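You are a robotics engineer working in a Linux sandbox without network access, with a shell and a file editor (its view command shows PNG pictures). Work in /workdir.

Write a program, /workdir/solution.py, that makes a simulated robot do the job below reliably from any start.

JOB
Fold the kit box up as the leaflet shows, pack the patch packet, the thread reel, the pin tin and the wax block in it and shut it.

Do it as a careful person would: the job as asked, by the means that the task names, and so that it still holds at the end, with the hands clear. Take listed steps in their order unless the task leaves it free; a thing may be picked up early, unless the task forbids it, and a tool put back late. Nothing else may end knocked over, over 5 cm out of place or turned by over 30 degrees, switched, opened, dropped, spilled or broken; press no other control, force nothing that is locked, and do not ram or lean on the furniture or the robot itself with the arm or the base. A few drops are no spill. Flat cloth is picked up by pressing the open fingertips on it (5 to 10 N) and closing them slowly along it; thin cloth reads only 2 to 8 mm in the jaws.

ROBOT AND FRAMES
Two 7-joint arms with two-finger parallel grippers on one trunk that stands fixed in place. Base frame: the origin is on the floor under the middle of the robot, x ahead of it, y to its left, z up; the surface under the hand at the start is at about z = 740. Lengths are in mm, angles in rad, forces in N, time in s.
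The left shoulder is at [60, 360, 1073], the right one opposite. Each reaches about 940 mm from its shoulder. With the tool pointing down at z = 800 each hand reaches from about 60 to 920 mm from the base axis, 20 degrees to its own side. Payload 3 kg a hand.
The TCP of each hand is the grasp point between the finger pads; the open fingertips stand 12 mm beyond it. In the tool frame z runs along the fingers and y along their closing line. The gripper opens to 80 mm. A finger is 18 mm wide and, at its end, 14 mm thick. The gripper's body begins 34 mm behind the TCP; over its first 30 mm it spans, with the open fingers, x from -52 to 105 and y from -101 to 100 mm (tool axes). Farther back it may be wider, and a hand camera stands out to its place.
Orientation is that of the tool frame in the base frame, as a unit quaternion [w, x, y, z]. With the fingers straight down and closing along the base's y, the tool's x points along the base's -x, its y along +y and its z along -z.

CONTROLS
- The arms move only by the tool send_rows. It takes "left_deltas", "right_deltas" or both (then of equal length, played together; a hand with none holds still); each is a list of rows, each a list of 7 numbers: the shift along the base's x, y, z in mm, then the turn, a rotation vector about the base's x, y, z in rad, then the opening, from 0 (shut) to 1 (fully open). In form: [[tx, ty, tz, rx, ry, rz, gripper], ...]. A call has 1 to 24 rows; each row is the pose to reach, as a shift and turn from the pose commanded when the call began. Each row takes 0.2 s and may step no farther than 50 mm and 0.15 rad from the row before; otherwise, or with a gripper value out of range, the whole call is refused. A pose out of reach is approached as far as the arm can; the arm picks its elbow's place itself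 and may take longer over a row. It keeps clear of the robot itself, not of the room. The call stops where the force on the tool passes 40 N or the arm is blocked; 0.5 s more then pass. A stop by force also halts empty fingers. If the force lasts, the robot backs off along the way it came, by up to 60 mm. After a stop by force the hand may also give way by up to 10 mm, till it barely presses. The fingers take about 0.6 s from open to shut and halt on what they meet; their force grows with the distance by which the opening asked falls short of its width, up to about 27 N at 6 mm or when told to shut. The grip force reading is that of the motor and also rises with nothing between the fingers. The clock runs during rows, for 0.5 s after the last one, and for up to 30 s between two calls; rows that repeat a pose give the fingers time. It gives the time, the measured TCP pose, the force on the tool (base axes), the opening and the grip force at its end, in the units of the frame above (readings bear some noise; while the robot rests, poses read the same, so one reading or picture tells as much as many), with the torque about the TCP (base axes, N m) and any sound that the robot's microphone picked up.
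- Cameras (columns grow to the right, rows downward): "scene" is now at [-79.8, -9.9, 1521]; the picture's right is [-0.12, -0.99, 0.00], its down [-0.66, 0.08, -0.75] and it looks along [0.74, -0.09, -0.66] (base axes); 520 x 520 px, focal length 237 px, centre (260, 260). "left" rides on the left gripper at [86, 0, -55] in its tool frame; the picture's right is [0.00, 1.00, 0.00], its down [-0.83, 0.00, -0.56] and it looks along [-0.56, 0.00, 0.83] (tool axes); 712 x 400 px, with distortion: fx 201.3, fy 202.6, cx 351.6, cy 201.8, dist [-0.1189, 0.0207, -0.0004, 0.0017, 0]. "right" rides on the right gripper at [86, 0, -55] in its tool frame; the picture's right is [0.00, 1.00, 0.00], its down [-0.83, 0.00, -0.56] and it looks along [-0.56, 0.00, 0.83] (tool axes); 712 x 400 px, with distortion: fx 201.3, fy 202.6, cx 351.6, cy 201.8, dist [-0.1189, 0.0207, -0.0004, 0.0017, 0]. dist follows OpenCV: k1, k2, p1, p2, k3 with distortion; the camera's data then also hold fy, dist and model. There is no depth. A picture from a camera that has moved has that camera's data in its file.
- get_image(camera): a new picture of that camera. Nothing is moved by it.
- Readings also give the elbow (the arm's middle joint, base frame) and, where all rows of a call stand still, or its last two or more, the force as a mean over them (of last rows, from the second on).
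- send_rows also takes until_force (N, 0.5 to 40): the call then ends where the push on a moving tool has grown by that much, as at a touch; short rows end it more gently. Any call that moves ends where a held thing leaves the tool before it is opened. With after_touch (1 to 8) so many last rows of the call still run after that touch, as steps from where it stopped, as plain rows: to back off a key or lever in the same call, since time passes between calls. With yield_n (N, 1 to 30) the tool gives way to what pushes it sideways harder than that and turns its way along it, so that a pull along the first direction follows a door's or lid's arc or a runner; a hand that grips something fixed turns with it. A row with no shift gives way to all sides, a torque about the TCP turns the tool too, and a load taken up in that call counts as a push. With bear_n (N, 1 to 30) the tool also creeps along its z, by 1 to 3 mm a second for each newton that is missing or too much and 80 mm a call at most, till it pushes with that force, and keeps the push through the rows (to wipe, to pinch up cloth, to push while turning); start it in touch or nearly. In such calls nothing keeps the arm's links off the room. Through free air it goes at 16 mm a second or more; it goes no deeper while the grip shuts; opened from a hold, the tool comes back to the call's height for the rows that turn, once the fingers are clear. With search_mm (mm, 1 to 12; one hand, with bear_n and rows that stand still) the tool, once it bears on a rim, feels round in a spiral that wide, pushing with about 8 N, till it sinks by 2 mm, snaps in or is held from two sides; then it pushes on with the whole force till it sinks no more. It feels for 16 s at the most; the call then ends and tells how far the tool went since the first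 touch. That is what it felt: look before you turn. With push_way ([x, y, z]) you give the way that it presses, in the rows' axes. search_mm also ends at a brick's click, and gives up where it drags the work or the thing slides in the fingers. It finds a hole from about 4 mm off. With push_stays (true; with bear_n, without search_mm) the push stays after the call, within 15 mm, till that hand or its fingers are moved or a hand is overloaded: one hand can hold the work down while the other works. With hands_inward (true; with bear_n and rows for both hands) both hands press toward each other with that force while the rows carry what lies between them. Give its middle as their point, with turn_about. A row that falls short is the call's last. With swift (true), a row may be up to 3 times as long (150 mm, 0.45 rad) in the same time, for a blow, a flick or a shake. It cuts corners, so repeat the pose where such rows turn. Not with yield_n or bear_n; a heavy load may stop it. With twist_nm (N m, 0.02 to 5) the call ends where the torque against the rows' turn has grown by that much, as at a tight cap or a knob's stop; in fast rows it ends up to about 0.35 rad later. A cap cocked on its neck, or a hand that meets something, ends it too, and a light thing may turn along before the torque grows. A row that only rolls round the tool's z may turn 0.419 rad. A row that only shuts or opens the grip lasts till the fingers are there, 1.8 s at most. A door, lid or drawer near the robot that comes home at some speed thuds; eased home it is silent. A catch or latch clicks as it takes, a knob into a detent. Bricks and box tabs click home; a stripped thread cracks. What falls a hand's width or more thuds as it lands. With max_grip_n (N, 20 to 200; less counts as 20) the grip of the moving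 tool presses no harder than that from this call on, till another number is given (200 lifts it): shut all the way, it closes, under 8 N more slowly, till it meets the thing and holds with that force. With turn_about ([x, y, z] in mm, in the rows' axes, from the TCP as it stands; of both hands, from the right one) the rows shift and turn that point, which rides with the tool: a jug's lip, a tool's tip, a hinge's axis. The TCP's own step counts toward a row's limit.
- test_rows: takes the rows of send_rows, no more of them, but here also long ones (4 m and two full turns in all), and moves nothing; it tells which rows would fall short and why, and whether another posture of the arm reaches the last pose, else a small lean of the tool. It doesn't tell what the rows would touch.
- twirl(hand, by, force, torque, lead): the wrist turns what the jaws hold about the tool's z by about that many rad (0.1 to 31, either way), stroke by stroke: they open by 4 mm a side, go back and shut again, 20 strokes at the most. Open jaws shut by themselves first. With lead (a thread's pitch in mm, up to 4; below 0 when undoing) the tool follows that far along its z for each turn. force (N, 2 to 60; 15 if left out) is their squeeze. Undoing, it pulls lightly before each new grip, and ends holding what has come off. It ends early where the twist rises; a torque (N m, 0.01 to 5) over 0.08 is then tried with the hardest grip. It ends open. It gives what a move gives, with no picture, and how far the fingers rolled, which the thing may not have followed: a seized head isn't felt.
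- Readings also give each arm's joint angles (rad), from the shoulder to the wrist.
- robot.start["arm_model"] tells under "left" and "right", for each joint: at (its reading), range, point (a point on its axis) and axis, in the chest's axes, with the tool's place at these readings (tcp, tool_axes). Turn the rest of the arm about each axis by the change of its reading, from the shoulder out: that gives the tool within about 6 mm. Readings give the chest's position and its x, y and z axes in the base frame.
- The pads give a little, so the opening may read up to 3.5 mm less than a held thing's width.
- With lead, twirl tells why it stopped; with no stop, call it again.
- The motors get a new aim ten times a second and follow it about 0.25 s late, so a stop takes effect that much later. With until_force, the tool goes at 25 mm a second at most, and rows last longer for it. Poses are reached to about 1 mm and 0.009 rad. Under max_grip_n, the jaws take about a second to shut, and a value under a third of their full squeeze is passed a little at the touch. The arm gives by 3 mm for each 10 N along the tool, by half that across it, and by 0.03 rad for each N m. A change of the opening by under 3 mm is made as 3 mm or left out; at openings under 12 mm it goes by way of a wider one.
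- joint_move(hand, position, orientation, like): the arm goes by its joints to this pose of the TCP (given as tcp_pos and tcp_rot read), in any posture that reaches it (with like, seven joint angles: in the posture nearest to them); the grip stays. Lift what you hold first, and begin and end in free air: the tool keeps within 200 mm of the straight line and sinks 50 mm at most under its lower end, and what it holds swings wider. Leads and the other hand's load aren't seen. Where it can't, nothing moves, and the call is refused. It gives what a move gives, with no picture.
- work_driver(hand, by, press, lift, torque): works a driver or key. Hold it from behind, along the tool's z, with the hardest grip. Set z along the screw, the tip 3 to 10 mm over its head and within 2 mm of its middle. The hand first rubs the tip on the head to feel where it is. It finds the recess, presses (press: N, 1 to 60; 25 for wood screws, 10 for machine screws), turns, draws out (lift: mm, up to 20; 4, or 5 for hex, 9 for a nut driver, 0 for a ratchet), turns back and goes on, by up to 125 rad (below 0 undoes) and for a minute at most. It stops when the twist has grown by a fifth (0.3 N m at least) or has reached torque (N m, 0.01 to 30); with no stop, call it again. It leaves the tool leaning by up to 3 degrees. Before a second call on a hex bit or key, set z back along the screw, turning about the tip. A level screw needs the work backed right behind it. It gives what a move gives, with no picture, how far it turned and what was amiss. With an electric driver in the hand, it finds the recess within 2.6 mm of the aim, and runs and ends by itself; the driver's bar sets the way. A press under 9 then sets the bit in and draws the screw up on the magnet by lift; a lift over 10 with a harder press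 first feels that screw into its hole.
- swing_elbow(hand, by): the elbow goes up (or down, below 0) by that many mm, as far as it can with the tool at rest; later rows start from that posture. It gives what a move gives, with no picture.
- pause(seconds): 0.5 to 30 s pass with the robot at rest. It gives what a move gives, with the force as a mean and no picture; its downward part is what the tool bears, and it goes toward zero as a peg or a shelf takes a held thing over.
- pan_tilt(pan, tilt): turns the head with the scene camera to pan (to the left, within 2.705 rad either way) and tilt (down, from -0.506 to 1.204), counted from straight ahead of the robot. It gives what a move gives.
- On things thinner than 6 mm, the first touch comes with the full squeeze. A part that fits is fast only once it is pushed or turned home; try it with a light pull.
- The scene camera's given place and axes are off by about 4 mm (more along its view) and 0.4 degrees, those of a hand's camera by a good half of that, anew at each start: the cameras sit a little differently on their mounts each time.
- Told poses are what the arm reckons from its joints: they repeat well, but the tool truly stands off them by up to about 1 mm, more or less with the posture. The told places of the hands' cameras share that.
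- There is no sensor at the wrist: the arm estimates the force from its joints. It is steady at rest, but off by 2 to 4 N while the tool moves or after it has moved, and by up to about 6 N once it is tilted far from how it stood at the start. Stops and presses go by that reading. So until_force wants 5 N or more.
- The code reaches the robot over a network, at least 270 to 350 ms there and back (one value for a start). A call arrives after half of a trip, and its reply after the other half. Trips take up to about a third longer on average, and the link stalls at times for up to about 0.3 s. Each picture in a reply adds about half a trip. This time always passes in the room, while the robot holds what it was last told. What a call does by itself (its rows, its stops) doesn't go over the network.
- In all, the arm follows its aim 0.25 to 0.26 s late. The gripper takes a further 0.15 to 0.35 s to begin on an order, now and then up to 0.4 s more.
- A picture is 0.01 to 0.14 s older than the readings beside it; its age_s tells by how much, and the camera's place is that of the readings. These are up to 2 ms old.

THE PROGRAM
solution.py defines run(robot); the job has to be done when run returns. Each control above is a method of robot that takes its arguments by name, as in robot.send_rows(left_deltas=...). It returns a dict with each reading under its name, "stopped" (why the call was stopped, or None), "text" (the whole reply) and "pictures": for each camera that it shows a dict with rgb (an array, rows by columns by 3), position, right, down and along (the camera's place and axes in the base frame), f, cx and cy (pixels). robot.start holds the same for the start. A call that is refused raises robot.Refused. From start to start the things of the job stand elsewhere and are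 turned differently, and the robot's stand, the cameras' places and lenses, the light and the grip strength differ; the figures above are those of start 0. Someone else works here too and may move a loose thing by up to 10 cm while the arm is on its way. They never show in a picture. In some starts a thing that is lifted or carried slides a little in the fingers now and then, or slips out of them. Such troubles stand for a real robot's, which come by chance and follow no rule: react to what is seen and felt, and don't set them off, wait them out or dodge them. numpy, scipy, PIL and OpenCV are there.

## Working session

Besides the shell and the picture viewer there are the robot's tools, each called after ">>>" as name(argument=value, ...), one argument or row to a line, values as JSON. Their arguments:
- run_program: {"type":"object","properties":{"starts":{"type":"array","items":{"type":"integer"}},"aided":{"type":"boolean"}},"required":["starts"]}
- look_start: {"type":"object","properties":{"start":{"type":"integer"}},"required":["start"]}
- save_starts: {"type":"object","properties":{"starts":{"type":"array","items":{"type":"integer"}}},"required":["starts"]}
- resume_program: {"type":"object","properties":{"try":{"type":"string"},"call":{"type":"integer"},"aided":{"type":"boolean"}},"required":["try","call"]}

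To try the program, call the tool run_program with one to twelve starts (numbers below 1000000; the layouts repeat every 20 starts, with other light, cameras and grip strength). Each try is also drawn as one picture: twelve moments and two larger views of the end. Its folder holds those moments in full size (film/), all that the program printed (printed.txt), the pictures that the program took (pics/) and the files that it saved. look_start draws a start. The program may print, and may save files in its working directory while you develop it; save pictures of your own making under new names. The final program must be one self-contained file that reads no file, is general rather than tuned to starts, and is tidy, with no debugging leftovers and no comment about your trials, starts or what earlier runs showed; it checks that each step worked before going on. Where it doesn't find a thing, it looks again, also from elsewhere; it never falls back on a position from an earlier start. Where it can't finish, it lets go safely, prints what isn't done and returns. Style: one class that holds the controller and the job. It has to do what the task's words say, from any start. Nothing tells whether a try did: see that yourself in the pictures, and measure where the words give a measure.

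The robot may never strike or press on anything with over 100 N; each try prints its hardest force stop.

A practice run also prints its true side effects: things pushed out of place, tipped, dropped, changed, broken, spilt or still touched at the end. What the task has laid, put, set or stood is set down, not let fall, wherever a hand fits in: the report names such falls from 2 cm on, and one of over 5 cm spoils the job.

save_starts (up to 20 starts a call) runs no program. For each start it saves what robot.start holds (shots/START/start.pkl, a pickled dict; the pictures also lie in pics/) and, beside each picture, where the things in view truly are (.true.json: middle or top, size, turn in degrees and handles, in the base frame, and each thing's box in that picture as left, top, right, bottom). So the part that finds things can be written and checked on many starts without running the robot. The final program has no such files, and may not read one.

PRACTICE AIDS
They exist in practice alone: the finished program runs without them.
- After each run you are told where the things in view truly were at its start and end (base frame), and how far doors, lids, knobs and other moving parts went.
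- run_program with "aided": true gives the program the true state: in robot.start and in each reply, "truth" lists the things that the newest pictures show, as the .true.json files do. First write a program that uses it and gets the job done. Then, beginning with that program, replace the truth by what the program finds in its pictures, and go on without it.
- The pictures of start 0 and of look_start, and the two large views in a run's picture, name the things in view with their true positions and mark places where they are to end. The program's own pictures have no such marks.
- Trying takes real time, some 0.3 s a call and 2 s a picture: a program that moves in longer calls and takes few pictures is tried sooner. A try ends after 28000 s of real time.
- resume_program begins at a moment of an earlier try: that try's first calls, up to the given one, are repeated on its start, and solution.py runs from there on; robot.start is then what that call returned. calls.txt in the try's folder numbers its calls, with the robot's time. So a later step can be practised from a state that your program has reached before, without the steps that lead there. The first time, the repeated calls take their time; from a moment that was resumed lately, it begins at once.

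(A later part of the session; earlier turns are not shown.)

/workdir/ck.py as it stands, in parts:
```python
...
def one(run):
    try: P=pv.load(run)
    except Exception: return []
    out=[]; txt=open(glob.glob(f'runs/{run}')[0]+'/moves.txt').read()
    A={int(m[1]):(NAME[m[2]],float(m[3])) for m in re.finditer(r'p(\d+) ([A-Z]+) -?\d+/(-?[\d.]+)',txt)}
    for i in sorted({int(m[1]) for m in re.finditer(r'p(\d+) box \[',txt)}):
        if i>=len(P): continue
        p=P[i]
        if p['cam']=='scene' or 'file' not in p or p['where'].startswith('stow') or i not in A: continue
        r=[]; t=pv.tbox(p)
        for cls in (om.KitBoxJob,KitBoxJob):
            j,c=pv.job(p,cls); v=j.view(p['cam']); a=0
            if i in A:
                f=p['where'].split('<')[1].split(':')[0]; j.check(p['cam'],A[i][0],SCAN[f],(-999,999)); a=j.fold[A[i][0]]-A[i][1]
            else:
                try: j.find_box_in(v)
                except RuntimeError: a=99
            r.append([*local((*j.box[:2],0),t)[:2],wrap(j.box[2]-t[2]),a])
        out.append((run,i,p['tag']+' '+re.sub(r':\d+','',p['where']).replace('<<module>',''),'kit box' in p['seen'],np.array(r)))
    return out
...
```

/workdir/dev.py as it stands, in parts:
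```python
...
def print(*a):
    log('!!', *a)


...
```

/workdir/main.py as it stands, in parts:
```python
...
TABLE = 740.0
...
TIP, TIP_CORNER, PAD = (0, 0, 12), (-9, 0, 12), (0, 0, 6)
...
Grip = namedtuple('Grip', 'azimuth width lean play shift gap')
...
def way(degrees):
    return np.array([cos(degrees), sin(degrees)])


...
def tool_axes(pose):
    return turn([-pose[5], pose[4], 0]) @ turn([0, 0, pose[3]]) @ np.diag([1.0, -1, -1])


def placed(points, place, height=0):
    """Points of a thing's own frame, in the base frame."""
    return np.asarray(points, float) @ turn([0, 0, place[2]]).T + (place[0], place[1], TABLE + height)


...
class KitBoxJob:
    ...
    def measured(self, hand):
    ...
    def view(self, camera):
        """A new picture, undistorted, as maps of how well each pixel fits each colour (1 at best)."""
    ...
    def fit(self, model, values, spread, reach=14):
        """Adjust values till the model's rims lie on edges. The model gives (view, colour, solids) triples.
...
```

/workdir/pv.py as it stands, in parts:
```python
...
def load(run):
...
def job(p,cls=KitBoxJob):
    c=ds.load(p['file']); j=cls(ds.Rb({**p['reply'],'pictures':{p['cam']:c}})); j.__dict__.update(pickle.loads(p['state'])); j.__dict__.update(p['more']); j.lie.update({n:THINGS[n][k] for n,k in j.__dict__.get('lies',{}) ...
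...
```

View /workdir/v/a.png

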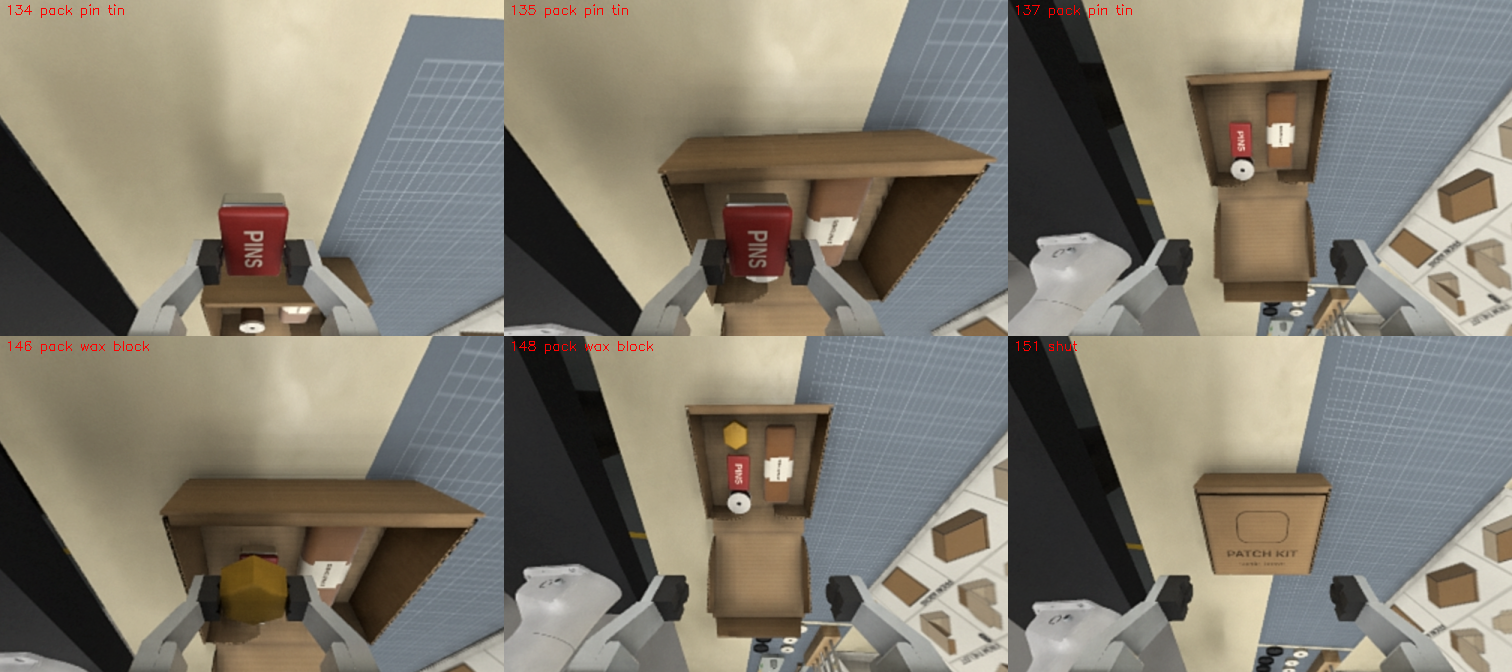

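```bash
cd /workdir && grep -H ' seat \|^p[0-9]* seat' runs/0[4-7]*/moves.txt | sed 's/runs\///; s/\/moves.txt//; s/\[/ /; s/\]/ /' | awk 'NF>=8 && ($5>6||$5<-6||$7>8||$8>8)' | head -30; cat > se.py <<'E'
import pv,glob,re,numpy as np,multiprocessing as mp
from main import *
np.set_printoptions(precision=1,suppress=True,linewidth=200)
def seat(self,view,name,grip,spread,first=(0,0)):
    pose = self.measured(L); tip = pose[:3] + tool_axes(pose) @ TIP
    def model(values):
        place = (*(tip[:2] + values[0] * way(pose[3])), pose[3] - grip.azimuth)
        return [(view, colour, [placed(solid, place, tip[2] - TABLE - grip.gap - values[1]) for solid in solids]) for colour, solids in self.lie[name].looks.items()]
    v,s=self.fit(model, first, spread, 24); return [*v,s*10]
def one(run):
    P=pv.load(run); txt=open(f'runs/{run}/moves.txt').read(); out=[]
    for m in re.finditer(r'p(\d+) seat \S+ \S+ \[(.*?)\] (\d+)',txt):
        p=P[int(m[1])]; j,c=pv.job(p); v=j.view(L); n=j.gripped[L]; g=Grip(j.lie[n].grips[0][0],0,0,0,0,2); t=np.array(m[2].split(),float)
        out.append((run,int(m[1]),n,p['where'][:4],t[[0,2]],int(m[3]),np.array([seat(j,v,n,g,s) for s in((12,1),(1,12),(12,12))])))
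    return out
if __name__=='__main__':
    O=sum(mp.Pool(2).map(one,[d[5:] for k in('074','079') for d in glob.glob(f'runs/{k}_*')]),[]); D={}
    for o in O:
        if o[3]=='pick': b=o; continue
        dt=o[4]-b[4]; d=o[6].copy(); d[:,:2]-=b[6][:,:2]
        if np.abs(dt).max()>2.5 or o[5]>5: print(*o[:3],dt,o[5],*d)
        else: D.setdefault(o[2],[]).append(d)
    for n,d in D.items(): d=np.array(d); print(n,len(d),'max',*np.abs(d[:,:,:2]).max(0),'min share',d[:,:,2].min(0))
E
python3 se.py
```

```text
044_start3:p87 seat -1.0 0.72  0.3 -0.6 9   0
044_start3:p88 seat -1.9 0.37  0.5 -0.2 8.7  0
044_start3:p103 seat -1.4 1.00  1.4 -0.7 8.7  0
044_start3:p104 seat -2.9 1.00  1.3 -0 8.3  0
044_start3:p110 seat 0.5 1.00  0.5 0 9.5  0
044_start3:p111 seat 1.2 1.00  -0.7 0.1 9.5  0
045_start17:p73 seat -0.5 0.69  0.6 0.3 8.1  0
045_start17:p74 seat -2.9 0.39  0.3 0.4 8.2  0
045_start17:p93 seat -0.6 1.00  0.3 -0.6 8.5  0
045_start17:p94 seat -2.7 1.00  -0 -0 9.2  0
045_start17:p100 seat -0.5 1.00  -0.8 0.6 9.5  0
045_start17:p105 seat -0.4 1.00  -0.8 0.2 9.4  0
045_start17:p106 seat 0.3 1.00  -0.8 -0.1 8.8  0
063_start10:p74 seat -1.0 0.66  -1.2 -0.3 8.8  0
063_start10:p75 seat -0.5 0.45  -0.2 0.6 9.2  0
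063_start10:p76 seat -2.1 0.43  -0.2 0.8 9   0
063_start10:p92 seat -0.2 0.93  -0.5 0.2 8.7  0
063_start10:p93 seat -1.4 0.96  0.4 0.7 8.3  0
063_start10:p94 seat -0.1 0.96  -0.3 0.5 9.1  0
063_start10:p101 seat 1.2 1.00  -0.6 0.4 10   0
063_start10:p102 seat -0.6 1.00  -2.6 1 10   0
063_start10:p103 seat 0.5 1.00  -2.5 0.7 10   0
063_start11:p68 seat -1.4 0.64  -0.2 -0.5 8.5  0
063_start11:p69 seat 0.0 0.40  -0.2 0.2 14.5  0
063_start11:p70 seat -0.4 0.33  0 -0.6 14.2  0
063_start11:p86 seat -1.5 1.00  -1 0.4 8.1  0
063_start11:p87 seat -1.5 0.96  0 -0.7 9   0
063_start11:p88 seat -1.8 0.93  -0.8 -0.2 8.7  0
063_start11:p95 seat 0.0 1.00  -1.4 -0.1 9.2  0
063_start11:p96 seat -0.1 1.00  -1.8 -0.3 9.2  0
074_start54 88 thread reel [ 0.2 -2.8] 0 [-1.3 -0.6 10. ] [-0.  -1.3 10. ] [ 0.3 -1.4 10. ]
074_start56 110 pin tin [-0.2  3.9] 0 [4.  0.6 6.3] [0.1 4.  9.6] [ 0.3  4.  10. ]
074_start56 118 wax block [ 0.2 13.9] 0 [10.8 -0.2  4.2] [ 0.6 12.6 10. ] [ 2.  11.5 10. ]
074_start56 119 wax block [ 0.1 14.4] 0 [11.5 -0.2  5.4] [ 0.9 13.1  9.6] [ 3.4 11.1 10. ]
074_start50 108 wax block [ 0.9 68.3] 0 [-27.1  -0.5   2.3] [  0.1 -10.6   3.9] [-29.6   1.2   4.7]
074_start52 110 wax block [0.2 4.6] 1 [3.9 0.1 8. ] [ 0.4  3.5 10. ] [ 1.4  2.8 10. ]
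074_start52 111 wax block [0.6 3.7] 1 [4.5 0.1 8. ] [ 0.5  3.9 10. ] [ 2.1  2.8 10. ]
079_start69 134 pin tin [-0.3 14.7] 0 [11.6 -1.6  2.9] [-0.3 14.   9.7] [-1.2 14.7 10. ]
079_start69 135 pin tin [-0.2 14.8] 1 [11.7 -1.6  3.2] [-0.2 13.8  9.7] [-0.8 14.4 10. ]
patch packet 26 max [2.2 1.2] [1.  1.4] [2.9 2.1] min share [3.3 3.  3.3]
thread reel 25 max [3.2 0.7] [0.3 3.2] [10.5  6.8] min share [9.5 9.5 9.5]
pin tin 24 max [0.9 0.7] [0.4 0.6] [1.7 1.3] min share [8.2 8.3 9.3]
wax block 22 max [0.8 0.7] [0.3 1.4] [1.5 1.9] min share [9.5 9.5 9.5]
```

```bash
cd /workdir && wc -l main.py && grep -n "def \|^class " main.py
```

```text
1510 main.py
52:def cos(degrees):
56:def sin(degrees):
60:def wrap(degrees):
64:def way(degrees):
68:def turn(vector):
73:def tool_axes(pose):
77:def placed(points, place, height=0):
82:def local(points, place):
87:def between(a, b, share):
92:def around(place, span):
96:def prism(outline, low, high):
100:def cuboid(x0, x1, y0, y1, z0, z1):
104:def ring(radius, corners):
108:def wheel(outline, thickness, axle):
113:def edge_points(solid, spacing=5):
119:def sample(image, pixels):
123:def hand_solids(opening):
135:def box_panels():
137:    def rect(half, y0, y1):
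207:class KitBoxJob:
210:    def __init__(self, robot):
232:    def wrist_middle(self, hand, position):
237:    def stretch(self, hand, pose):
242:    def reaches(self, hand, pose, far=WRIST_FAR):
245:    def measured(self, hand):
256:    def force(self, hand):
259:    def at(self, hand, x, y, z, azimuth, opening=0, lean=(0, 0), point=TIP, place=None):
269:    def changed(self, pose, height=None, rise=0, opening=None):
275:    def move(self, ways, step=40, turn_step=7.4, **options):
305:    def send(self, rows, options):
316:    def fly(self, hand, poses, step=40):
329:    def rise(self, hand, height=HOVER):
336:    def travel(self, hand, *poses):
341:    def aside(self, hand, pose):
348:    def elbow_out(self, hand):
355:    def set_elbow_out(self, hand, pose):
366:    def stand_by(self, hand, pose):
372:    def resting(self, hand):
375:    def rest(self, hand):
381:    def unwind(self):
390:    def set_jaws(self, hand, opening, **options):
400:    def pin(self, hand, x, y, azimuth, opening=0, lean=(0, 0), z=3, force=23):
402:        def over(height):
418:    def set_up(self, hand, spot, *pin):
441:    def picture(self, camera):
444:    def view(self, camera):
480:    def mounted(self, view, error):
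485:    def hands_in_view(self, camera):
495:    def card_sample(self, view, colour):
508:    def project(self, view, points):
513:    def outline(self, view, solids, grow=0):
522:    def rim(self, view, solids, outer=True):
550:    def edges(self, image, pixels, normals, reach):
561:    def fit(self, model, values, spread, reach=14):
589:    def best_cover(self, view, solids, place, span):
593:        def cover(place):
603:    def top_view(self, view, colour, area, height, cell):
609:    def search(self, view, looks, area, yaws, cell):
634:    def panels(self, **angles):
647:    def box_solids(self, place=None, **angles):
650:    def fit_box(self, view, place, least=0.58, reach=20):
654:        def model(values):
662:    def find_box_in(self, view):
670:    def look(self, hand):
682:    def angle(self, view, panel, low, high):
686:        def showing(angle):
702:    def check(self, camera, panel, scan, good):
711:    def find_box(self):
723:    def calibrate(self, hand):
735:        def model(values):
747:    def without(self, view, solids, colours, value=-1):
752:    def leaflet_solids(self):
755:    def find_leaflet(self, views):
762:    def fit_thing(self, view, lie, place):
767:    def seat(self, view, name, grip):
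772:        def model(values):
780:    def sighting(self, views, name, lie, area):
798:    def find_thing(self, views, name, area):
807:    def room(self, points):
811:    def on_table(self, place):
814:    def in_box(self, place):
817:    def ground(self, place):
820:    def survey(self, names):
840:    def map_table(self, views):
853:    def obstacles(self, name, things, leaflet=True):
864:    def clearance(self, pose, points):
871:    def gripping(self, place, grip, height=0, opening=None):
878:    def choose_grip(self, name, upright, things=None, margin=0):
899:    def pick(self, name, upright):
934:    def check_grip(self, grip):
938:    def lower(self, place, grip, floor=0):
945:    def release(self, place, grip):
952:    def carry(self, name, grip, place):
971:    def in_the_way(self, points, margin=14):
983:    def parking(self, name, grip):
1004:    def but(self, name):
1007:    def unpacked(self):
1010:    def put_aside(self, name):
1022:    def clear_table(self):
1034:    def stow(self, name, grip, seat):
1038:        def slot(y):
1041:        def over(y, height=OVER_WALL):
1044:        def take_back(y, trouble):
1078:    def pack(self, name):
1098:    def lift_edge(self, hand, panel, spot, azimuth, last=54):
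1106:        def edge(angle, bite, z=0):
1129:    def push_over(self, hand, panel, spot, azimuth, top, seconds=0, lean=(0, 0), face=FINGER):
1134:        def finger(distance, z, share=0):
1137:        def pushing(angle, off=0):
1155:    def slide_box(self, hand, x, y, azimuth, station, play):
1172:    def swing_ear(self, side, end, top):
1177:        def flank(angle, z=17, off=0):
1193:    def nudge_side(self, side):
1197:        def beside(gap, z):
1204:    def lock_tabs(self, x):
1206:        def astride(y, z, opening):
1209:        def press(opening, *depths):
1228:    def lid_pose(self, wall, lid, bite=1, distance=38):
1238:    def press_front(self):
1245:    def lid_path(self):
1252:    def stand_lid(self):
1259:    def turn_box(self):
1271:        def astride(share, z=22):
1287:    def fold_side(self, side):
1298:    def fold_ear(self, side, end):
1311:    def fold_front(self):
1318:        def rolling(wall, roll):
1327:        def astride(y, z, opening):
1330:        def righting(wall, opening, lean, rise=0):
1354:    def draw_box_on(self):
1365:    def fold_wing(self, side):
1374:    def fold_flap(self):
1387:    def fold_back_wall(self):
1389:        def on_wing(angle, opening=0, off=0):
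1414:    def shut(self):
1416:        def tucking(y, z):
1419:        def on_flap(lid, flap, off=0):
1453:    def let_go(self):
1465:    def attempt(self, step, *arguments, tries=5):
1481:    def steps(self):
1500:    def run(self):
1509:def run(robot):
```

```bash
cd /workdir && cat dev.py && cat mk.py
```

```text
# ---- development only ----
import pickle, base64, zlib, time, inspect, traceback
np.set_printoptions(precision=1, suppress=True, linewidth=250)
STATE, OPT = '@STATE@', '@OPT@'
LOG, MOV = open('log.txt', 'w'), open('moves.txt', 'w')


def log(*a, to=(LOG, MOV)):
    for f in to:
        f.write(' '.join(' '.join(map(str, a)).replace('[ ', '[').replace('. ', ' ').replace('.]', ']').split()) + '\n'); f.flush()


def print(*a):
    log('!!', *a)


def short(n):
    return ''.join(w[0] for w in n.split()).upper()


class Spy:
    def __init__(s, robot):
        s.robot, s.start, s.Refused, s.T, s.t, s.last = robot, robot.start, robot.Refused, {}, robot.start['t'], []
        s.note(robot.start)

    def note(s, r):
        s.t = r.get('t', s.t)
        s.last = r.get('truth', s.last)
        s.T.update({t['name']: t for t in s.last})

    def __getattr__(s, name):
        def call(**k):
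            r = getattr(s.robot, name)(**k)
            s.note(r)
            return r
        return call


class Dev(KitBoxJob):
    pics, states, sends, tag = [], [], [], ''

    def true(s, n):
        t = s.robot.T.get(n)
        return None if t is None else np.array([*t['centre'][:2], t['yaw']])

    def folds(s):
        return ' '.join(f"{short(t['name'][8:])}{t['now']:.0f}" for t in s.robot.last if t['name'].startswith('kit box ') and abs(t.get('now', 0)) > 2)

    def err(s, p, n, sym=360):
        t = s.true(n)
        if t is None or p is None:
            return None
        e = p - t
        e[2] = (e[2] + sym / 2) % sym - sym / 2
        return e

    def where(s):
        return '<'.join(f'{f.function}:{f.lineno}' for f in [f for f in inspect.stack(0)[2:9] if f.function not in ('move', 'fly', 'travel', 'rise', 'attempt', 'run', 'look', 'view', 'picture', 'set_jaws')][:2])

    def send(s, rows, options):
        super().send(rows, options)
        r, o = s.reply, []
        box = s.true('kit box') if s.robot.last else s.box
        box = np.zeros(3) if box is None else box
        B = turn([0, 0, -box[2]])
        for h in (L, R):
            if h in rows or s.pins[h]:
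                m = s.measured(h)
                o.append(f"{h[0]}{local(m[:3] + tool_axes(m) @ TIP, box)} e{(B @ (m - s.aim[h])[:3])} F{(B @ s.force(h)).round()} w{r[h + '_width']} g{r[h + '_grasp_force']:.0f}")
                if h in rows and (np.abs(m - s.aim[h])[:3].max() > 12 or np.abs(m - s.aim[h])[3:6].max() > 4) and not r['stopped']:
                    log('  off', s.where(), h, (m - s.aim[h])[:6], to=[LOG])
        s.sends.append(dict(tag=s.tag, where=s.where(), t=r['t'], hands=list(rows), q={h: r[h + '_joint angles'] for h in (L, R)}, aim={h: s.aim[h].copy() for h in (L, R)},
                            m={h: s.measured(h) for h in (L, R)}, stop=r['stopped'], now={t['name']: t.get('now') for t in s.robot.last}))
        log(f"{r['t']:.1f}", s.where(), *o, r['stopped'] or '', r.get('heard') or '', '|', box, s.folds(), to=[MOV])
        if r['stopped'] or r.get('heard'):
            log('  ', f"{r['t']:.1f}", s.where(), (r['stopped'] or '')[:60], r.get('heard') or '', to=[LOG])

    def stand_by(s, hand, pose):
        t = s.robot.t
        super().stand_by(hand, pose)
        log('  stand_by', hand, f'{s.robot.t - t:.1f}s elbow {s.elbow_out(hand):.0f}', np.array(s.reply[hand + '_joint angles']), (s.measured(hand) - s.aim[hand])[:6], s.reply['stopped'] or '', to=[MOV])

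    def pin(s, hand, *a, **k):
        super().pin(hand, *a, **k)
        log(f'  elb {s.elbow_out(L):.0f}/{s.elbow_out(R):.0f}', to=[MOV])

    def state(s):
        return pickle.dumps({**{k: v for k, v in s.__dict__.items() if k not in ('robot', 'reply', 'bare', 'clutter', 'lie')},
                             'lies': {n: [l is s.lie[n] for l in THINGS[n]].index(True) for n in THINGS}})

    def picture(s, camera):
        p = super().picture(camera)
        s.pics.append(dict(cam=camera, tag=s.tag, where=s.where(), position=p['position'], state=s.state(), T=dict(s.robot.T), seen=[t['name'] for t in s.robot.last],
                           reply={k: v for k, v in s.reply.items() if k not in ('pictures', 'text', 'truth')}))
        return p

    def fit(s, *a, **k):
        r = super().fit(*a, **k)
        s.share = r[1]
        return r

    def fit_box(s, view, place, *a, **k):
        ok = super().fit_box(view, place, *a, **k)
        e = s.err(s.box, 'kit box')
        bad = not ok or (e is not None and (np.abs(e[:2]).max() > 3 or abs(e[2]) > 1.5))
        log(f'  p{len(s.pics) - 1} box', e if e is not None else s.box, f'{s.share:.2f}', '' if ok else 'NOFIT', to=(LOG, MOV) if bad else [MOV])
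        if OPT.get('trust') and e is not None and s.mount[L].any() and (not ok or np.abs(e).max() > 3):
            s.box, ok = s.true('kit box'), True
        return ok

    def angle(s, view, panel, *a):
        seen, t = super().angle(view, panel, *a), s.robot.T.get('kit box ' + panel, {}).get('now')
        if panel == 'inner wall' and t is not None:
            t = round(t + s.robot.T['kit box wall top']['now'], 1)
        log(f'  p{len(s.pics) - 1} {short(panel)} {seen:.0f}/{t}')
        if OPT.get('trust') and t is not None:
            seen = s.fold[panel] = t
        return seen

    def sighting(s, views, name, lie, area):
        r = super().sighting(views, name, lie, area)
        log(f'  p{len(s.pics) - 1} {name} lie{[l is lie for l in THINGS[name]].index(True)} {r[0]:.2f}', s.err(r[1], name, lie.symmetry), to=[MOV])
        return r

    def find_thing(s, views, name, *a):
        ok = super().find_thing(views, name, *a)
        e, k, tilt = s.err(s.things.get(name), name, min(180, s.lie[name].symmetry)), [l is s.lie[name] for l in THINGS[name]].index(True), s.robot.T.get(name, {}).get('tilt', 0)
        bad = not ok or k or 10 < tilt < 170 or (e is not None and (np.abs(e[:2]).max() > 3 or (abs(e[2]) > 6 and name[0] == 'p')))
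        log(f'  p{len(s.pics) - 1} {name}', s.things.get(name), e, f'LIE{k}/{tilt}' if k or tilt > 10 else '', '' if ok else 'NOT SEEN', to=(LOG, MOV) if bad else [MOV])
        return ok

    def seat(s, view, name, grip):
        r, t, m = super().seat(view, name, grip), s.robot.T.get(name), s.measured(L)
        log(f'  p{len(s.pics) - 1} seat {r[0]:.1f} {s.share:.2f}', '' if t is None else (np.array(t['centre']) - m[:3]) @ tool_axes(m), '' if t is None else t['tilt'])
        return r

    def attempt(s, step, *a, **k):
        s.tag = step.__name__ + ' ' + ' '.join(map(str, a))
        s.states.append(dict(tag=s.tag, t=s.robot.t, index=s.index, state=s.state(), more=dict(bare=s.bare, clutter=s.clutter)))
        pickle.dump(s.states, open('states.pkl', 'wb'))
        if s.index == OPT.get('stop'):
            raise SystemExit
        log(f'#{s.index} t={s.robot.t:.0f} {s.tag}')
        ok = super().attempt(step, *a, **{**k, **OPT.get('attempt', {})})
        s.index += 1
        if step.__name__ == 'calibrate':
            log('   mount', s.mount[a[0]], s.err(s.box, 'kit box'), f'{s.share:.2f}')
        elif step.__name__ == 'pack' and s.robot.last:
            log('  ', *[f"{n[:3]}{local((*t['centre'][:2], t['centre'][2]), s.true('kit box'))} y{wrap(t['yaw'] - s.true('kit box')[2]):.0f} t{t['tilt']}" for n, t in s.robot.T.items() if n in THINGS and s.in_box(t['centre'])])
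        elif step.__name__ != 'rest':
            log('  ', s.true('kit box') if s.robot.last else s.box, s.folds())
        pickle.dump(s.pics, open('pics.pkl', 'wb'))
        return ok

    index = 0

    def steps(s):
        return super().steps()[s.index:]


def run(robot):
    job = Dev(Spy(robot))
    if STATE:
        aim = job.aim
        job.__dict__.update(pickle.loads(zlib.decompress(base64.b64decode(STATE))))
        if np.abs(aim[L] - job.aim[L])[:3].max() > 20:
            job.aim = aim
        job.lie.update({n: THINGS[n][k] for n, k in job.__dict__.get('lies', {}).items()})
    try:
        exec(OPT.get('code', 'job.run()'), {**globals(), 'job': job, 'self': job})
    except SystemExit:
        pass
    except Exception:
        LOG.write(''.join(traceback.format_exc().splitlines(True)[-9:]))
    pickle.dump(job.pics, open('pics.pkl', 'wb'))
    pickle.dump(job.sends, open('sends.pkl', 'wb'))
    LOG.flush()
"""mk.py [trust] [stop=N] [tries=N] [from=RUN:INDEX] [code=FILE] -> solution.py (dev build)"""
import sys,glob,pickle,base64,zlib
opt={}; state=''
for a in sys.argv[1:]:
    k,_,v=a.partition('=')
    if k=='trust': opt[k]=1
    elif k=='stop': opt[k]=int(v)
    elif k=='tries': opt['attempt']={'tries':int(v)}
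    elif k=='code': opt[k]=open(v).read()
    elif k=='from':
        run,i=v.split(':'); d=glob.glob(f'runs/{run}*')[0]; S=[s for s in pickle.load(open(d+'/states.pkl','rb')) if s['index']==int(i)][0]
        st={**pickle.loads(S['state']),**S['more'],'index':int(i)}; state=base64.b64encode(zlib.compress(pickle.dumps(st))).decode()
        call=[l.split() for l in open(d+'/calls.txt')]; c=min(call,key=lambda l:abs(float(l[1])-S['t']))
        print('resume',d[5:],'call',c,S['tag'],S['t'])
m=open('main.py').read(); m=m[:m.index('def run(robot)')]
open('solution.py','w').write(m+open('dev.py').read().replace("'@STATE@'",repr(state)).replace("'@OPT@'",repr(opt)))
```

```bash
cd /workdir && sed -n 1,440p main.py
```

```text
"""Fold the kit box, pack the four things in it and shut it.

Box frame: X to the box's right, Y towards its lid, Z up from the table; mm and degrees.
A place is (x, y, yaw) on the table. A hand pose is (x, y, z, azimuth of the hand's camera,
lean towards x, lean towards y, opening); with no lean the fingers point straight down.
"""
import itertools
import re
from collections import namedtuple

import cv2
import numpy as np
from scipy.ndimage import maximum_filter1d
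from scipy.spatial.transform import Rotation

L, R = 'left', 'right'
OTHER = {L: R, R: L}
SIGN = {L: -1, R: 1}                # side of the box
TABLE = 740.0
SHOULDER = {L: (60, 360, 1073), R: (60, -360, 1073)}
WRIST_MIDDLE = {L: -45, R: 45}      # camera azimuth at mid wrist travel, from the way to the shoulder
WRIST_BACK, WRIST_ASIDE = 207, 88   # the wrist's place from the TCP
WRIST_NEAR, WRIST_FAR, WRIST_FARTHEST, WRIST_TURN = 245, 692, 714, 150
ELBOW_OUT = (-1.45, 0.87, 1.45, 2.35, -1.08, 1.03)      # joint angles for a hand straight ahead of its shoulder
TIP, TIP_CORNER, PAD = (0, 0, 12), (-9, 0, 12), (0, 0, 6)
FINGER = 14                         # from the shut pads to a finger's back
SKIM = 0.7                          # fingertip height that just clears the table
HOVER = 105                         # fingertip height that clears the walls
CARRY, OVER_WALL = 14, 68           # heights of a held thing's underside
IN_BOX = 9.5                        # fingertip height at which the palm just clears the walls
BEFORE_BOX = -195                   # Y at which a held thing is raised to cross the front wall
LIFTED = 17                         # a finger gets under a panel that stands at this angle

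FRONT_STATION = (490, -135, 180)    # both arms reach the sides and the front wall here
BACK_STATION = (480, 45, 180)       # and the lid here
BENCH = (280, 1000, -480, 560)      # x and y range in which things are looked for

MID = 1.5                           # creases lie in the middle of the card
FRONT_THICKNESS = 9.2               # of the front wall, the ears and the inner wall together
WALL, SIDE_X, EAR_Y, FLOOR_Y, LID_X, LID_Y, FLAP_Y = 51, 86.5, 78.3, 81.6, 82, 132.6, 286
LID = FLAP_Y - LID_Y

# A grip on a thing: the hand's azimuth in the thing's frame, the width held, the hand's lean, the play of each
# open jaw, the shift from the thing's middle, and the height of the fingertips over its underside.
Grip = namedtuple('Grip', 'azimuth width lean play shift gap')

# A way in which a thing can lie. looks: its convex parts by colour; grips: the hand's azimuth in the thing's
# frame, the width held, and how far off the middle it may be held.
Lie = namedtuple('Lie', 'solid symmetry looks grips')


def cos(degrees):
    return np.cos(np.radians(degrees))


def sin(degrees):
    return np.sin(np.radians(degrees))


def wrap(degrees):
    return (degrees + 180) % 360 - 180


def way(degrees):
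    return np.array([cos(degrees), sin(degrees)])


def turn(vector):
    """Rotation matrix of a rotation vector in degrees."""
    return cv2.Rodrigues(np.radians(np.array(vector, float)))[0]


def tool_axes(pose):
    return turn([-pose[5], pose[4], 0]) @ turn([0, 0, pose[3]]) @ np.diag([1.0, -1, -1])


def placed(points, place, height=0):
    """Points of a thing's own frame, in the base frame."""
    return np.asarray(points, float) @ turn([0, 0, place[2]]).T + (place[0], place[1], TABLE + height)


def local(points, place):
    """Points of the base frame, in a thing's own frame."""
    return (np.asarray(points, float) - (place[0], place[1], TABLE)) @ turn([0, 0, place[2]])


def between(a, b, share):
    """The place that lies so far along from place a to place b."""
    return np.array(a) + share * np.array([b[0] - a[0], b[1] - a[1], wrap(b[2] - a[2])])


def around(place, span):
    return place[0] - span, place[0] + span, place[1] - span, place[1] + span


def prism(outline, low, high):
    return np.array([(x, y, z) for z in (low, high) for x, y in outline], float)


def cuboid(x0, x1, y0, y1, z0, z1):
    return prism([(x0, y0), (x1, y0), (x1, y1), (x0, y1)], z0, z1)


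def ring(radius, corners):
    return [radius * way(90 + 360 * k / corners) for k in range(corners)]


def wheel(outline, thickness, axle):
    """A prism that lies on its rim, with its axis along y at this height."""
    return prism(outline, -thickness / 2, thickness / 2)[:, (1, 2, 0)] + (0, 0, axle)


def edge_points(solid, spacing=5):
    """Points along the edges of a prism's two faces."""
    return np.vstack([np.linspace(a, b, int(np.linalg.norm(b - a) / spacing) + 2)
                      for face in np.split(solid, 2) for a, b in zip(face, np.roll(face, 1, axis=0))])


def sample(image, pixels):
    return cv2.remap(image, pixels.astype(np.float32), None, cv2.INTER_LINEAR)


def hand_solids(opening):
    """The gripper as boxes in the tool frame: body, back block, camera, wrist and fingers."""
    solids = [cuboid(-32, 32, -100, 100, -125, -34), cuboid(-52, 0, -16, 16, -100, -45),
              cuboid(0, 105, -22, 22, -100, -49), cuboid(-60, 60, -70, 70, -300, -125)]
    for s in (1, -1):
        pad = opening / 2
        solids += [cuboid(-9, 9, s * pad, s * (pad + 14), -6, 12),
                   cuboid(-9, 9, s * (pad + 2), s * (pad + 20), -20, -6),
                   cuboid(-9, 9, s * (pad + 6), s * (pad + 26), -34, -20)]
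    return solids


def box_panels():
    """Panel name: (parent, point on its crease, crease axis, outline as it lies flat)."""
    def rect(half, y0, y1):
        return [(-half, y0), (half, y0), (half, y1), (-half, y1)]

    panels = {
        'floor': (None, None, None, rect(SIDE_X, -FLOOR_Y, FLOOR_Y)),
        'front wall': ('floor', (0, -FLOOR_Y), (-1, 0), rect(87.5, -LID_Y - 1, -FLOOR_Y)),
        'wall top': ('front wall', (0, -LID_Y), (-1, 0), rect(83, -140.3, -LID_Y)),
        'inner wall': ('wall top', (0, -139.3), (-1, 0), rect(82.5, -188.5, -139.3)),
        'back wall': ('floor', (0, FLOOR_Y), (1, 0), rect(86, FLOOR_Y, LID_Y)),
        'lid': ('back wall', (0, LID_Y), (1, 0), rect(LID_X, LID_Y, FLAP_Y)),
        'lid flap': ('lid', (0, FLAP_Y), (1, 0), [(-77, FLAP_Y), (77, FLAP_Y), (65, 328), (-65, 328)]),
    }
    side = np.array([(SIDE_X, -EAR_Y), (137.5, -EAR_Y), (137.5, EAR_Y), (SIDE_X, EAR_Y)])
    ear = np.array([(89.3, EAR_Y), (135.7, EAR_Y), (135.7, 118), (125.8, 138), (89.3, 138)])
    wing = np.array([(LID_X, 139), (93, 142), (103, 150), (113, 163), (125, 186), (125, 262.5), (LID_X, 279)])
    for name, s in SIGN.items():
        panels[name + ' side'] = ('floor', (s * SIDE_X, 0), (0, -s), side * (s, 1))
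        panels[name + ' front ear'] = (name + ' side', (0, -EAR_Y), (-1, 0), ear * (s, -1))
        panels[name + ' back ear'] = (name + ' side', (0, EAR_Y), (1, 0), ear * (s, 1))
        panels[name + ' lid wing'] = ('lid', (s * LID_X, 0), (0, -s), wing * (s, 1))
    return panels


PANELS = box_panels()

# Panels that are raised by their cut edge: outward way, distance of the crease, length.
EDGES = {'right side': (way(0), SIDE_X, 51.3), 'left side': (way(180), SIDE_X, 51.3),
         'right lid wing': (way(0), LID_X, 43), 'left lid wing': (way(180), LID_X, 43),
         'inner wall': (way(270), LID_Y, 54.9), 'lid flap': (way(90), FLAP_Y, 42)}

LABEL = [(-13.5, -22), (13.5, -22), (17.5, -12), (17.5, 12), (13.5, 22), (-13.5, 22), (-17.5, 12), (-17.5, -12)]
PACKET = Lie(cuboid(-62.5, 62.5, -23, 23, 0, 20), 180,
             {'pale': [prism(LABEL, 4, 20)],
              'brown': [cuboid(-61, -16, -21, 21, 4, 17.5), cuboid(16, 61, -21, 21, 4, 17.5)]},
             [(0, 46, 25), (180, 46, 25)])
REEL = Lie(prism(ring(20, 18), 0, 28), 20,
           {'pale': [prism(ring(20, 18), 26.5, 28)], 'dark': [prism(ring(2, 4), 27, 28)]},
           [(azimuth, 40, 0) for azimuth in range(0, 360, 20)])
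TIN = Lie(cuboid(-29, 29, -18, 18, 0, 19), 180, {'red': [cuboid(-29, 29, -18, 18, 14, 19)]},
          [(0, 36, 17), (180, 36, 17), (90, 58, 0), (270, 58, 0)])
WAX = Lie(prism(ring(20.8, 6), 0, 18), 60, {'yellow': [prism(ring(19.5, 6), 1, 18)]},
          [(azimuth, 36, 0) for azimuth in range(30, 360, 60)])

# How each thing lies, and how it may come to lie if it slips from the fingers: upside down or on its side.
THINGS = {
    'patch packet': [PACKET],
    'thread reel': [
        REEL, REEL._replace(looks={'pale': REEL.looks['pale']}),
        Lie(wheel(ring(20, 18), 28, 20), 180, {'thread': [wheel(ring(18, 12), 24, 20)]}, [(0, 28, 0), (180, 28, 0)])],
    'pin tin': [
        TIN, TIN._replace(looks={'metal': [cuboid(-28, 28, -17, 17, 17, 19)]}),
        Lie(cuboid(-29, 29, -9.5, 9.5, 0, 36), 360,
            {'red': [cuboid(-29, 29, 4, 9.5, 0, 36)], 'metal': [cuboid(-27, 27, -9.5, 4, 33, 35)]},
            [(0, 19, 17), (180, 19, 17), *TIN.grips[2:]])],
    'wax block': [
        WAX,
        Lie(wheel(ring(20.8, 6), 18, 18), 180, {'yellow': [wheel(ring(19.5, 6), 17, 18)]}, [(0, 18, 0), (180, 18, 0)])],
}

# X and Y where a thing is lowered into the box, and the Y to which it is then slid.
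SLOTS = {'patch packet': (-32, 2, 6), 'thread reel': (33, 35, 56), 'pin tin': (33, -18, 6), 'wax block': (33, -47, -45)}

# The leaflet leans on a stand; it is known by the three brown figures in its lowest row.
LEAFLET_STAND = np.array([(x, y, z) for y in (-212, 212) for x, z in ((0, 0), (193, 0), (135, 265), (125, 265))], float)
LEAFLET_FIGURES = [np.array([(up * sin(27), y, up * cos(27)) for y, up in figure]) for figure in (
    [(195, 60), (154, 87), (105, 66), (145, 38)],
    [(77, 58), (32, 91), (-28, 67), (-26, 50), (17, 16), (76, 42)],
    [(-93, 14), (-93, 83), (-157, 83), (-157, 14)])]


class KitBoxJob:
    """Drives both arms and does the job. A step that goes wrong raises RuntimeError."""

    def __init__(self, robot):
        self.robot = robot
        self.reply = robot.start
        self.aim = {}                               # commanded pose of each hand
        for hand in (L, R):
            self.aim[hand] = self.measured(hand)
        self.pins = {L: False, R: False}            # whether a hand pins the box
        self.gripped = {L: None, R: None}           # what a hand has in its jaws
        self.clicks = 0                             # how many have been heard
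        self.mount = {camera: np.zeros(6) for camera in (L, R, 'scene')}
        self.card_colour = {}                       # the card's colour in each camera
        self.box = None                             # place of the box
        self.fold = dict.fromkeys(PANELS, 0.0)      # angle of each crease
        self.things = {}                            # place of each thing
        self.lie = {name: lies[0] for name, lies in THINGS.items()}
        self.upset = set()                          # things that may lie otherwise by now
        self.leaflet = None                         # place of the middle of its foot
        self.bare = None                            # map of the room on the table, in mm
        self.clutter = np.zeros((0, 3))             # points on other things

    # ---- Moving ----

    def wrist_middle(self, hand, position):
        """The azimuth at which the wrist is in the middle of its travel."""
        x, y = np.subtract(SHOULDER[hand][:2], position[:2])
        return np.degrees(np.arctan2(y, x)) % 360 + WRIST_MIDDLE[hand]

    def stretch(self, hand, pose):
        """The distance from shoulder to wrist."""
        x, y, z = (pose[:3] - SHOULDER[hand]) @ tool_axes(pose)
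        return np.hypot(np.hypot(x, y) - WRIST_ASIDE, z - WRIST_BACK)

    def reaches(self, hand, pose, far=WRIST_FAR):
        return WRIST_NEAR < self.stretch(hand, pose) < far and abs(pose[3] - self.wrist_middle(hand, pose)) < WRIST_TURN

    def measured(self, hand):
        w, x, y, z = self.reply[hand + '_tcp_rot']
        axes = Rotation.from_quat([x, y, z, w]).as_matrix()
        position = np.array(self.reply[hand + '_tcp_pos'], float)
        back = -axes[:, 2]
        lean = back[:2] / max(np.hypot(*back[:2]), 1e-9) * np.degrees(np.arccos(np.clip(back[2], -1, 1)))
        camera = turn([lean[1], -lean[0], 0]) @ axes[:, 0]
        near = self.aim[hand][3] if hand in self.aim else self.wrist_middle(hand, position)
        azimuth = near + wrap(np.degrees(np.arctan2(camera[1], camera[0])) - near)
        return np.array([*position, azimuth, *lean, self.reply[hand + '_width']])

    def force(self, hand):
        return np.array(self.reply[hand + '_contact_force'], float)

    def at(self, hand, x, y, z, azimuth, opening=0, lean=(0, 0), point=TIP, place=None):
        """The pose that puts a point of the tool at x, y, z of a place's frame (by default the box's)."""
        place = self.box if place is None else place
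        position = placed((x, y, z), place)
        middle = self.wrist_middle(hand, position)
        pose = np.array([*position, middle + wrap(azimuth + place[2] - middle),
                         *(turn([0, 0, place[2]])[:2, :2] @ lean), opening])
        pose[:3] -= tool_axes(pose) @ point
        return pose

    def changed(self, pose, height=None, rise=0, opening=None):
        pose = pose.copy()
        pose[2] = (pose[2] if height is None else TABLE + TIP[2] + height) + rise
        pose[6] = pose[6] if opening is None else opening
        return pose

    def move(self, ways, step=40, turn_step=7.4, **options):
        """Take the hands through their lists of poses together."""
        rows = {}
        for hand, poses in ways.items():
            rows[hand], a = [], self.aim[hand]
            for b in poses:
                d = b - a
                size = max(np.linalg.norm(d[:3]) / step, (abs(d[3]) + np.hypot(d[4], d[5])) / turn_step)
                rows[hand] += list(np.linspace(a, b, max(1, int(np.ceil(size - 1e-6))) + 1)[1:])
                a = b
        count, done = max(map(len, rows.values())), 0
        rows = {hand: (poses + [poses[-1]] * count)[:count] for hand, poses in rows.items()}
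        while done < count:
            aims = dict(self.aim)
            self.send({hand: poses[done:done + 24] for hand, poses in rows.items()}, options)
            self.clicks += (self.reply.get('heard') or '').count('click')
            stop = self.reply['stopped']
            if not stop:
                done += 24
                continue
            self.aim = {hand: np.array([*self.measured(hand)[:6], self.aim[hand][6]]) for hand in (L, R)}
            if 'held thing left' in stop and not any(self.gripped.values()):
                # Card that slides on between the fingers is no mishap.
                done += min(int(re.search(r'row (\d+)', stop)[1]), count - done - 1)
                rows = {hand: rows.get(hand, [aims[hand]] * count) for hand in (L, R)}
            elif 'until_force' in options and 'held thing left' not in stop:
                break
            else:
                raise RuntimeError(stop)

    def send(self, rows, options):
        call = {}
        for hand, poses in rows.items():
            a = self.aim[hand]
            call[hand + '_deltas'] = [
                [*map(float, b[:3] - a[:3]),
                 *map(float, Rotation.from_matrix(tool_axes(b) @ tool_axes(a).T).as_rotvec()),
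                 float(np.clip(b[6] / 80, 0, 1))] for b in poses]
        self.reply = self.robot.send_rows(**call, **options)
        self.aim.update({hand: poses[-1].copy() for hand, poses in rows.items()})

    def fly(self, hand, poses, step=40):
        """Move through free air, and make up for it if the arm ends off its aim."""
        self.move({hand: poses}, step)
        for _ in range(2):
            now = self.measured(hand)
            if np.abs(now - poses[-1])[:6].max() < 1.6:
                return
            self.aim[hand][:6] = now[:6]
            self.move({hand: poses[-1:]}, 20)
        if np.abs(self.measured(hand) - poses[-1])[:6].max() > 6:
            self.aim[hand][:6] = self.measured(hand)[:6]
            raise RuntimeError(f'the {hand} hand falls short of its aim')

    def rise(self, hand, height=HOVER):
        if self.pins[hand]:
            self.pins[hand] = False
            self.move({hand: [self.changed(self.aim[hand], rise=14)]}, 4)
        if self.aim[hand][2] < TABLE + height:
            self.move({hand: [self.changed(self.aim[hand], height)]})

    def travel(self, hand, *poses):
        """Leave the work upwards and go through these poses."""
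        self.rise(hand)
        self.fly(hand, list(poses))

    def aside(self, hand, pose):
        """The pose, shifted to the hand's own side."""
        pose = self.changed(pose, 150)
        pose[1] = np.clip(pose[1] + np.sign(SHOULDER[hand][1]) * 180, -470, 470)
        pose[0] = np.clip(pose[0], 460, 520)
        return pose

    def elbow_out(self, hand):
        """How far the elbow is swung from the top to the arm's own side, in degrees."""
        x, y, _ = self.aim[hand][:3] - SHOULDER[hand]
        elbow = np.subtract(self.reply[hand + '_elbow'], SHOULDER[hand])
        out = np.sign(SHOULDER[hand][1]) * (x * elbow[1] - y * elbow[0]) / np.hypot(x, y)
        return np.degrees(np.arctan2(out, elbow[2]))

    def set_elbow_out(self, hand, pose):
        """Go to a pose by the joints, into the posture with the elbow out."""
        x, y, _ = pose[:3] - SHOULDER[hand]
        side = np.sign(SHOULDER[hand][1])
        like = [*ELBOW_OUT, float(side * np.radians(pose[3] - self.wrist_middle(hand, pose)))]
        like[0] -= float(side * np.arctan2(y, x))
        orientation = np.roll(Rotation.from_matrix(tool_axes(pose)).as_quat(), 1)
        self.reply = self.robot.joint_move(hand=hand, position=pose[:3].tolist(),
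                                           orientation=orientation.tolist(), like=like)
        self.aim[hand] = np.array([*pose[:6], self.aim[hand][6]])

    def stand_by(self, hand, pose):
        """Wait beside a pose with the elbow out, which keeps the two wrists apart."""
        self.travel(hand, self.aside(hand, pose))
        if self.elbow_out(hand) < 35:
            self.set_elbow_out(hand, self.aim[hand])

    def resting(self, hand):
        return self.at(hand, 0, 0, 240, 0, 80, place=(450, np.sign(SHOULDER[hand][1]) * 430, 180))

    def rest(self, hand):
        """Put a hand at its own side, out of the other's way and the head camera's view."""
        pose = self.resting(hand)
        if np.abs(pose - self.aim[hand]).max() > 1:
            self.travel(hand, *([self.aside(hand, self.aim[hand])] if self.aim[hand][2] < pose[2] - 50 else []), pose)

    def unwind(self):
        """Bring back a shoulder or wrist that has flipped over, since it has little travel left there."""
        for hand in (L, R):
            angles = self.reply[hand + '_joint angles']
            if angles[2] < -0.8 or angles[5] < 0:
                self.rise(hand, 240)
                self.rest(OTHER[hand])
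                self.set_elbow_out(hand, self.resting(hand))

    def set_jaws(self, hand, opening, **options):
        """Open or shut the jaws and wait till they stand still; returns their width."""
        width = np.inf
        for _ in range(4):
            self.move({hand: [self.changed(self.aim[hand], opening=opening)] * 2}, **options)
            before, width = width, self.reply[hand + '_width']
            if abs(width - opening) < 1.5 or abs(width - before) < 0.7:
                break
        return width

    def pin(self, hand, x, y, azimuth, opening=0, lean=(0, 0), z=3, force=23):
        """Pin the box to the table with the fingertips."""
        def over(height):
            return self.at(hand, x, y, z + height, azimuth, opening, lean)

        self.stand_by(hand, over(0))
        self.fly(hand, [over(max(55, HOVER - z))])
        self.move({hand: [over(9)]}, 25)
        idle = self.force(hand)[2]
        self.pins[hand] = True
        trial = force / 4
        self.move({hand: [over(height) for height in (6, 4, 2.8, 2, 1.4, 0.8, 0.2, -0.4, -1)]
                   + [over(-trial * share) for share in (0.33, 0.5, 0.75, 1)]})
        depth = np.clip(trial * force / max(self.force(hand)[2] - idle, 1), 3, 12)
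        self.move({hand: [over(-depth)]}, 2)
        if self.force(hand)[2] - idle < force / 3:
            raise RuntimeError(f'the {hand} hand does not bear on the box')

    def set_up(self, hand, spot, *pin):
        """Bring a hand over its spot (x, y, azimuth), pin the box with the other and look at it."""
        other = OTHER[hand]
        for _ in range(3):
            self.rise(hand)
            self.travel(other, self.aside(other, self.aim[other]))
            over = self.at(hand, *spot[:2], 130, spot[2])
            self.travel(hand, over)
            if self.elbow_out(hand) < 22:
                self.stand_by(hand, over)
                self.fly(hand, [over])
            before = self.box
            self.look(hand)
            if np.abs(self.box - before).max() < 15:
                before = self.box
                self.pin(other, *pin)
                self.look(hand)
                if np.abs(self.box - before).max() < 8:
                    return
        raise RuntimeError('the box does not lie still')

    # ---- Seeing ----
```

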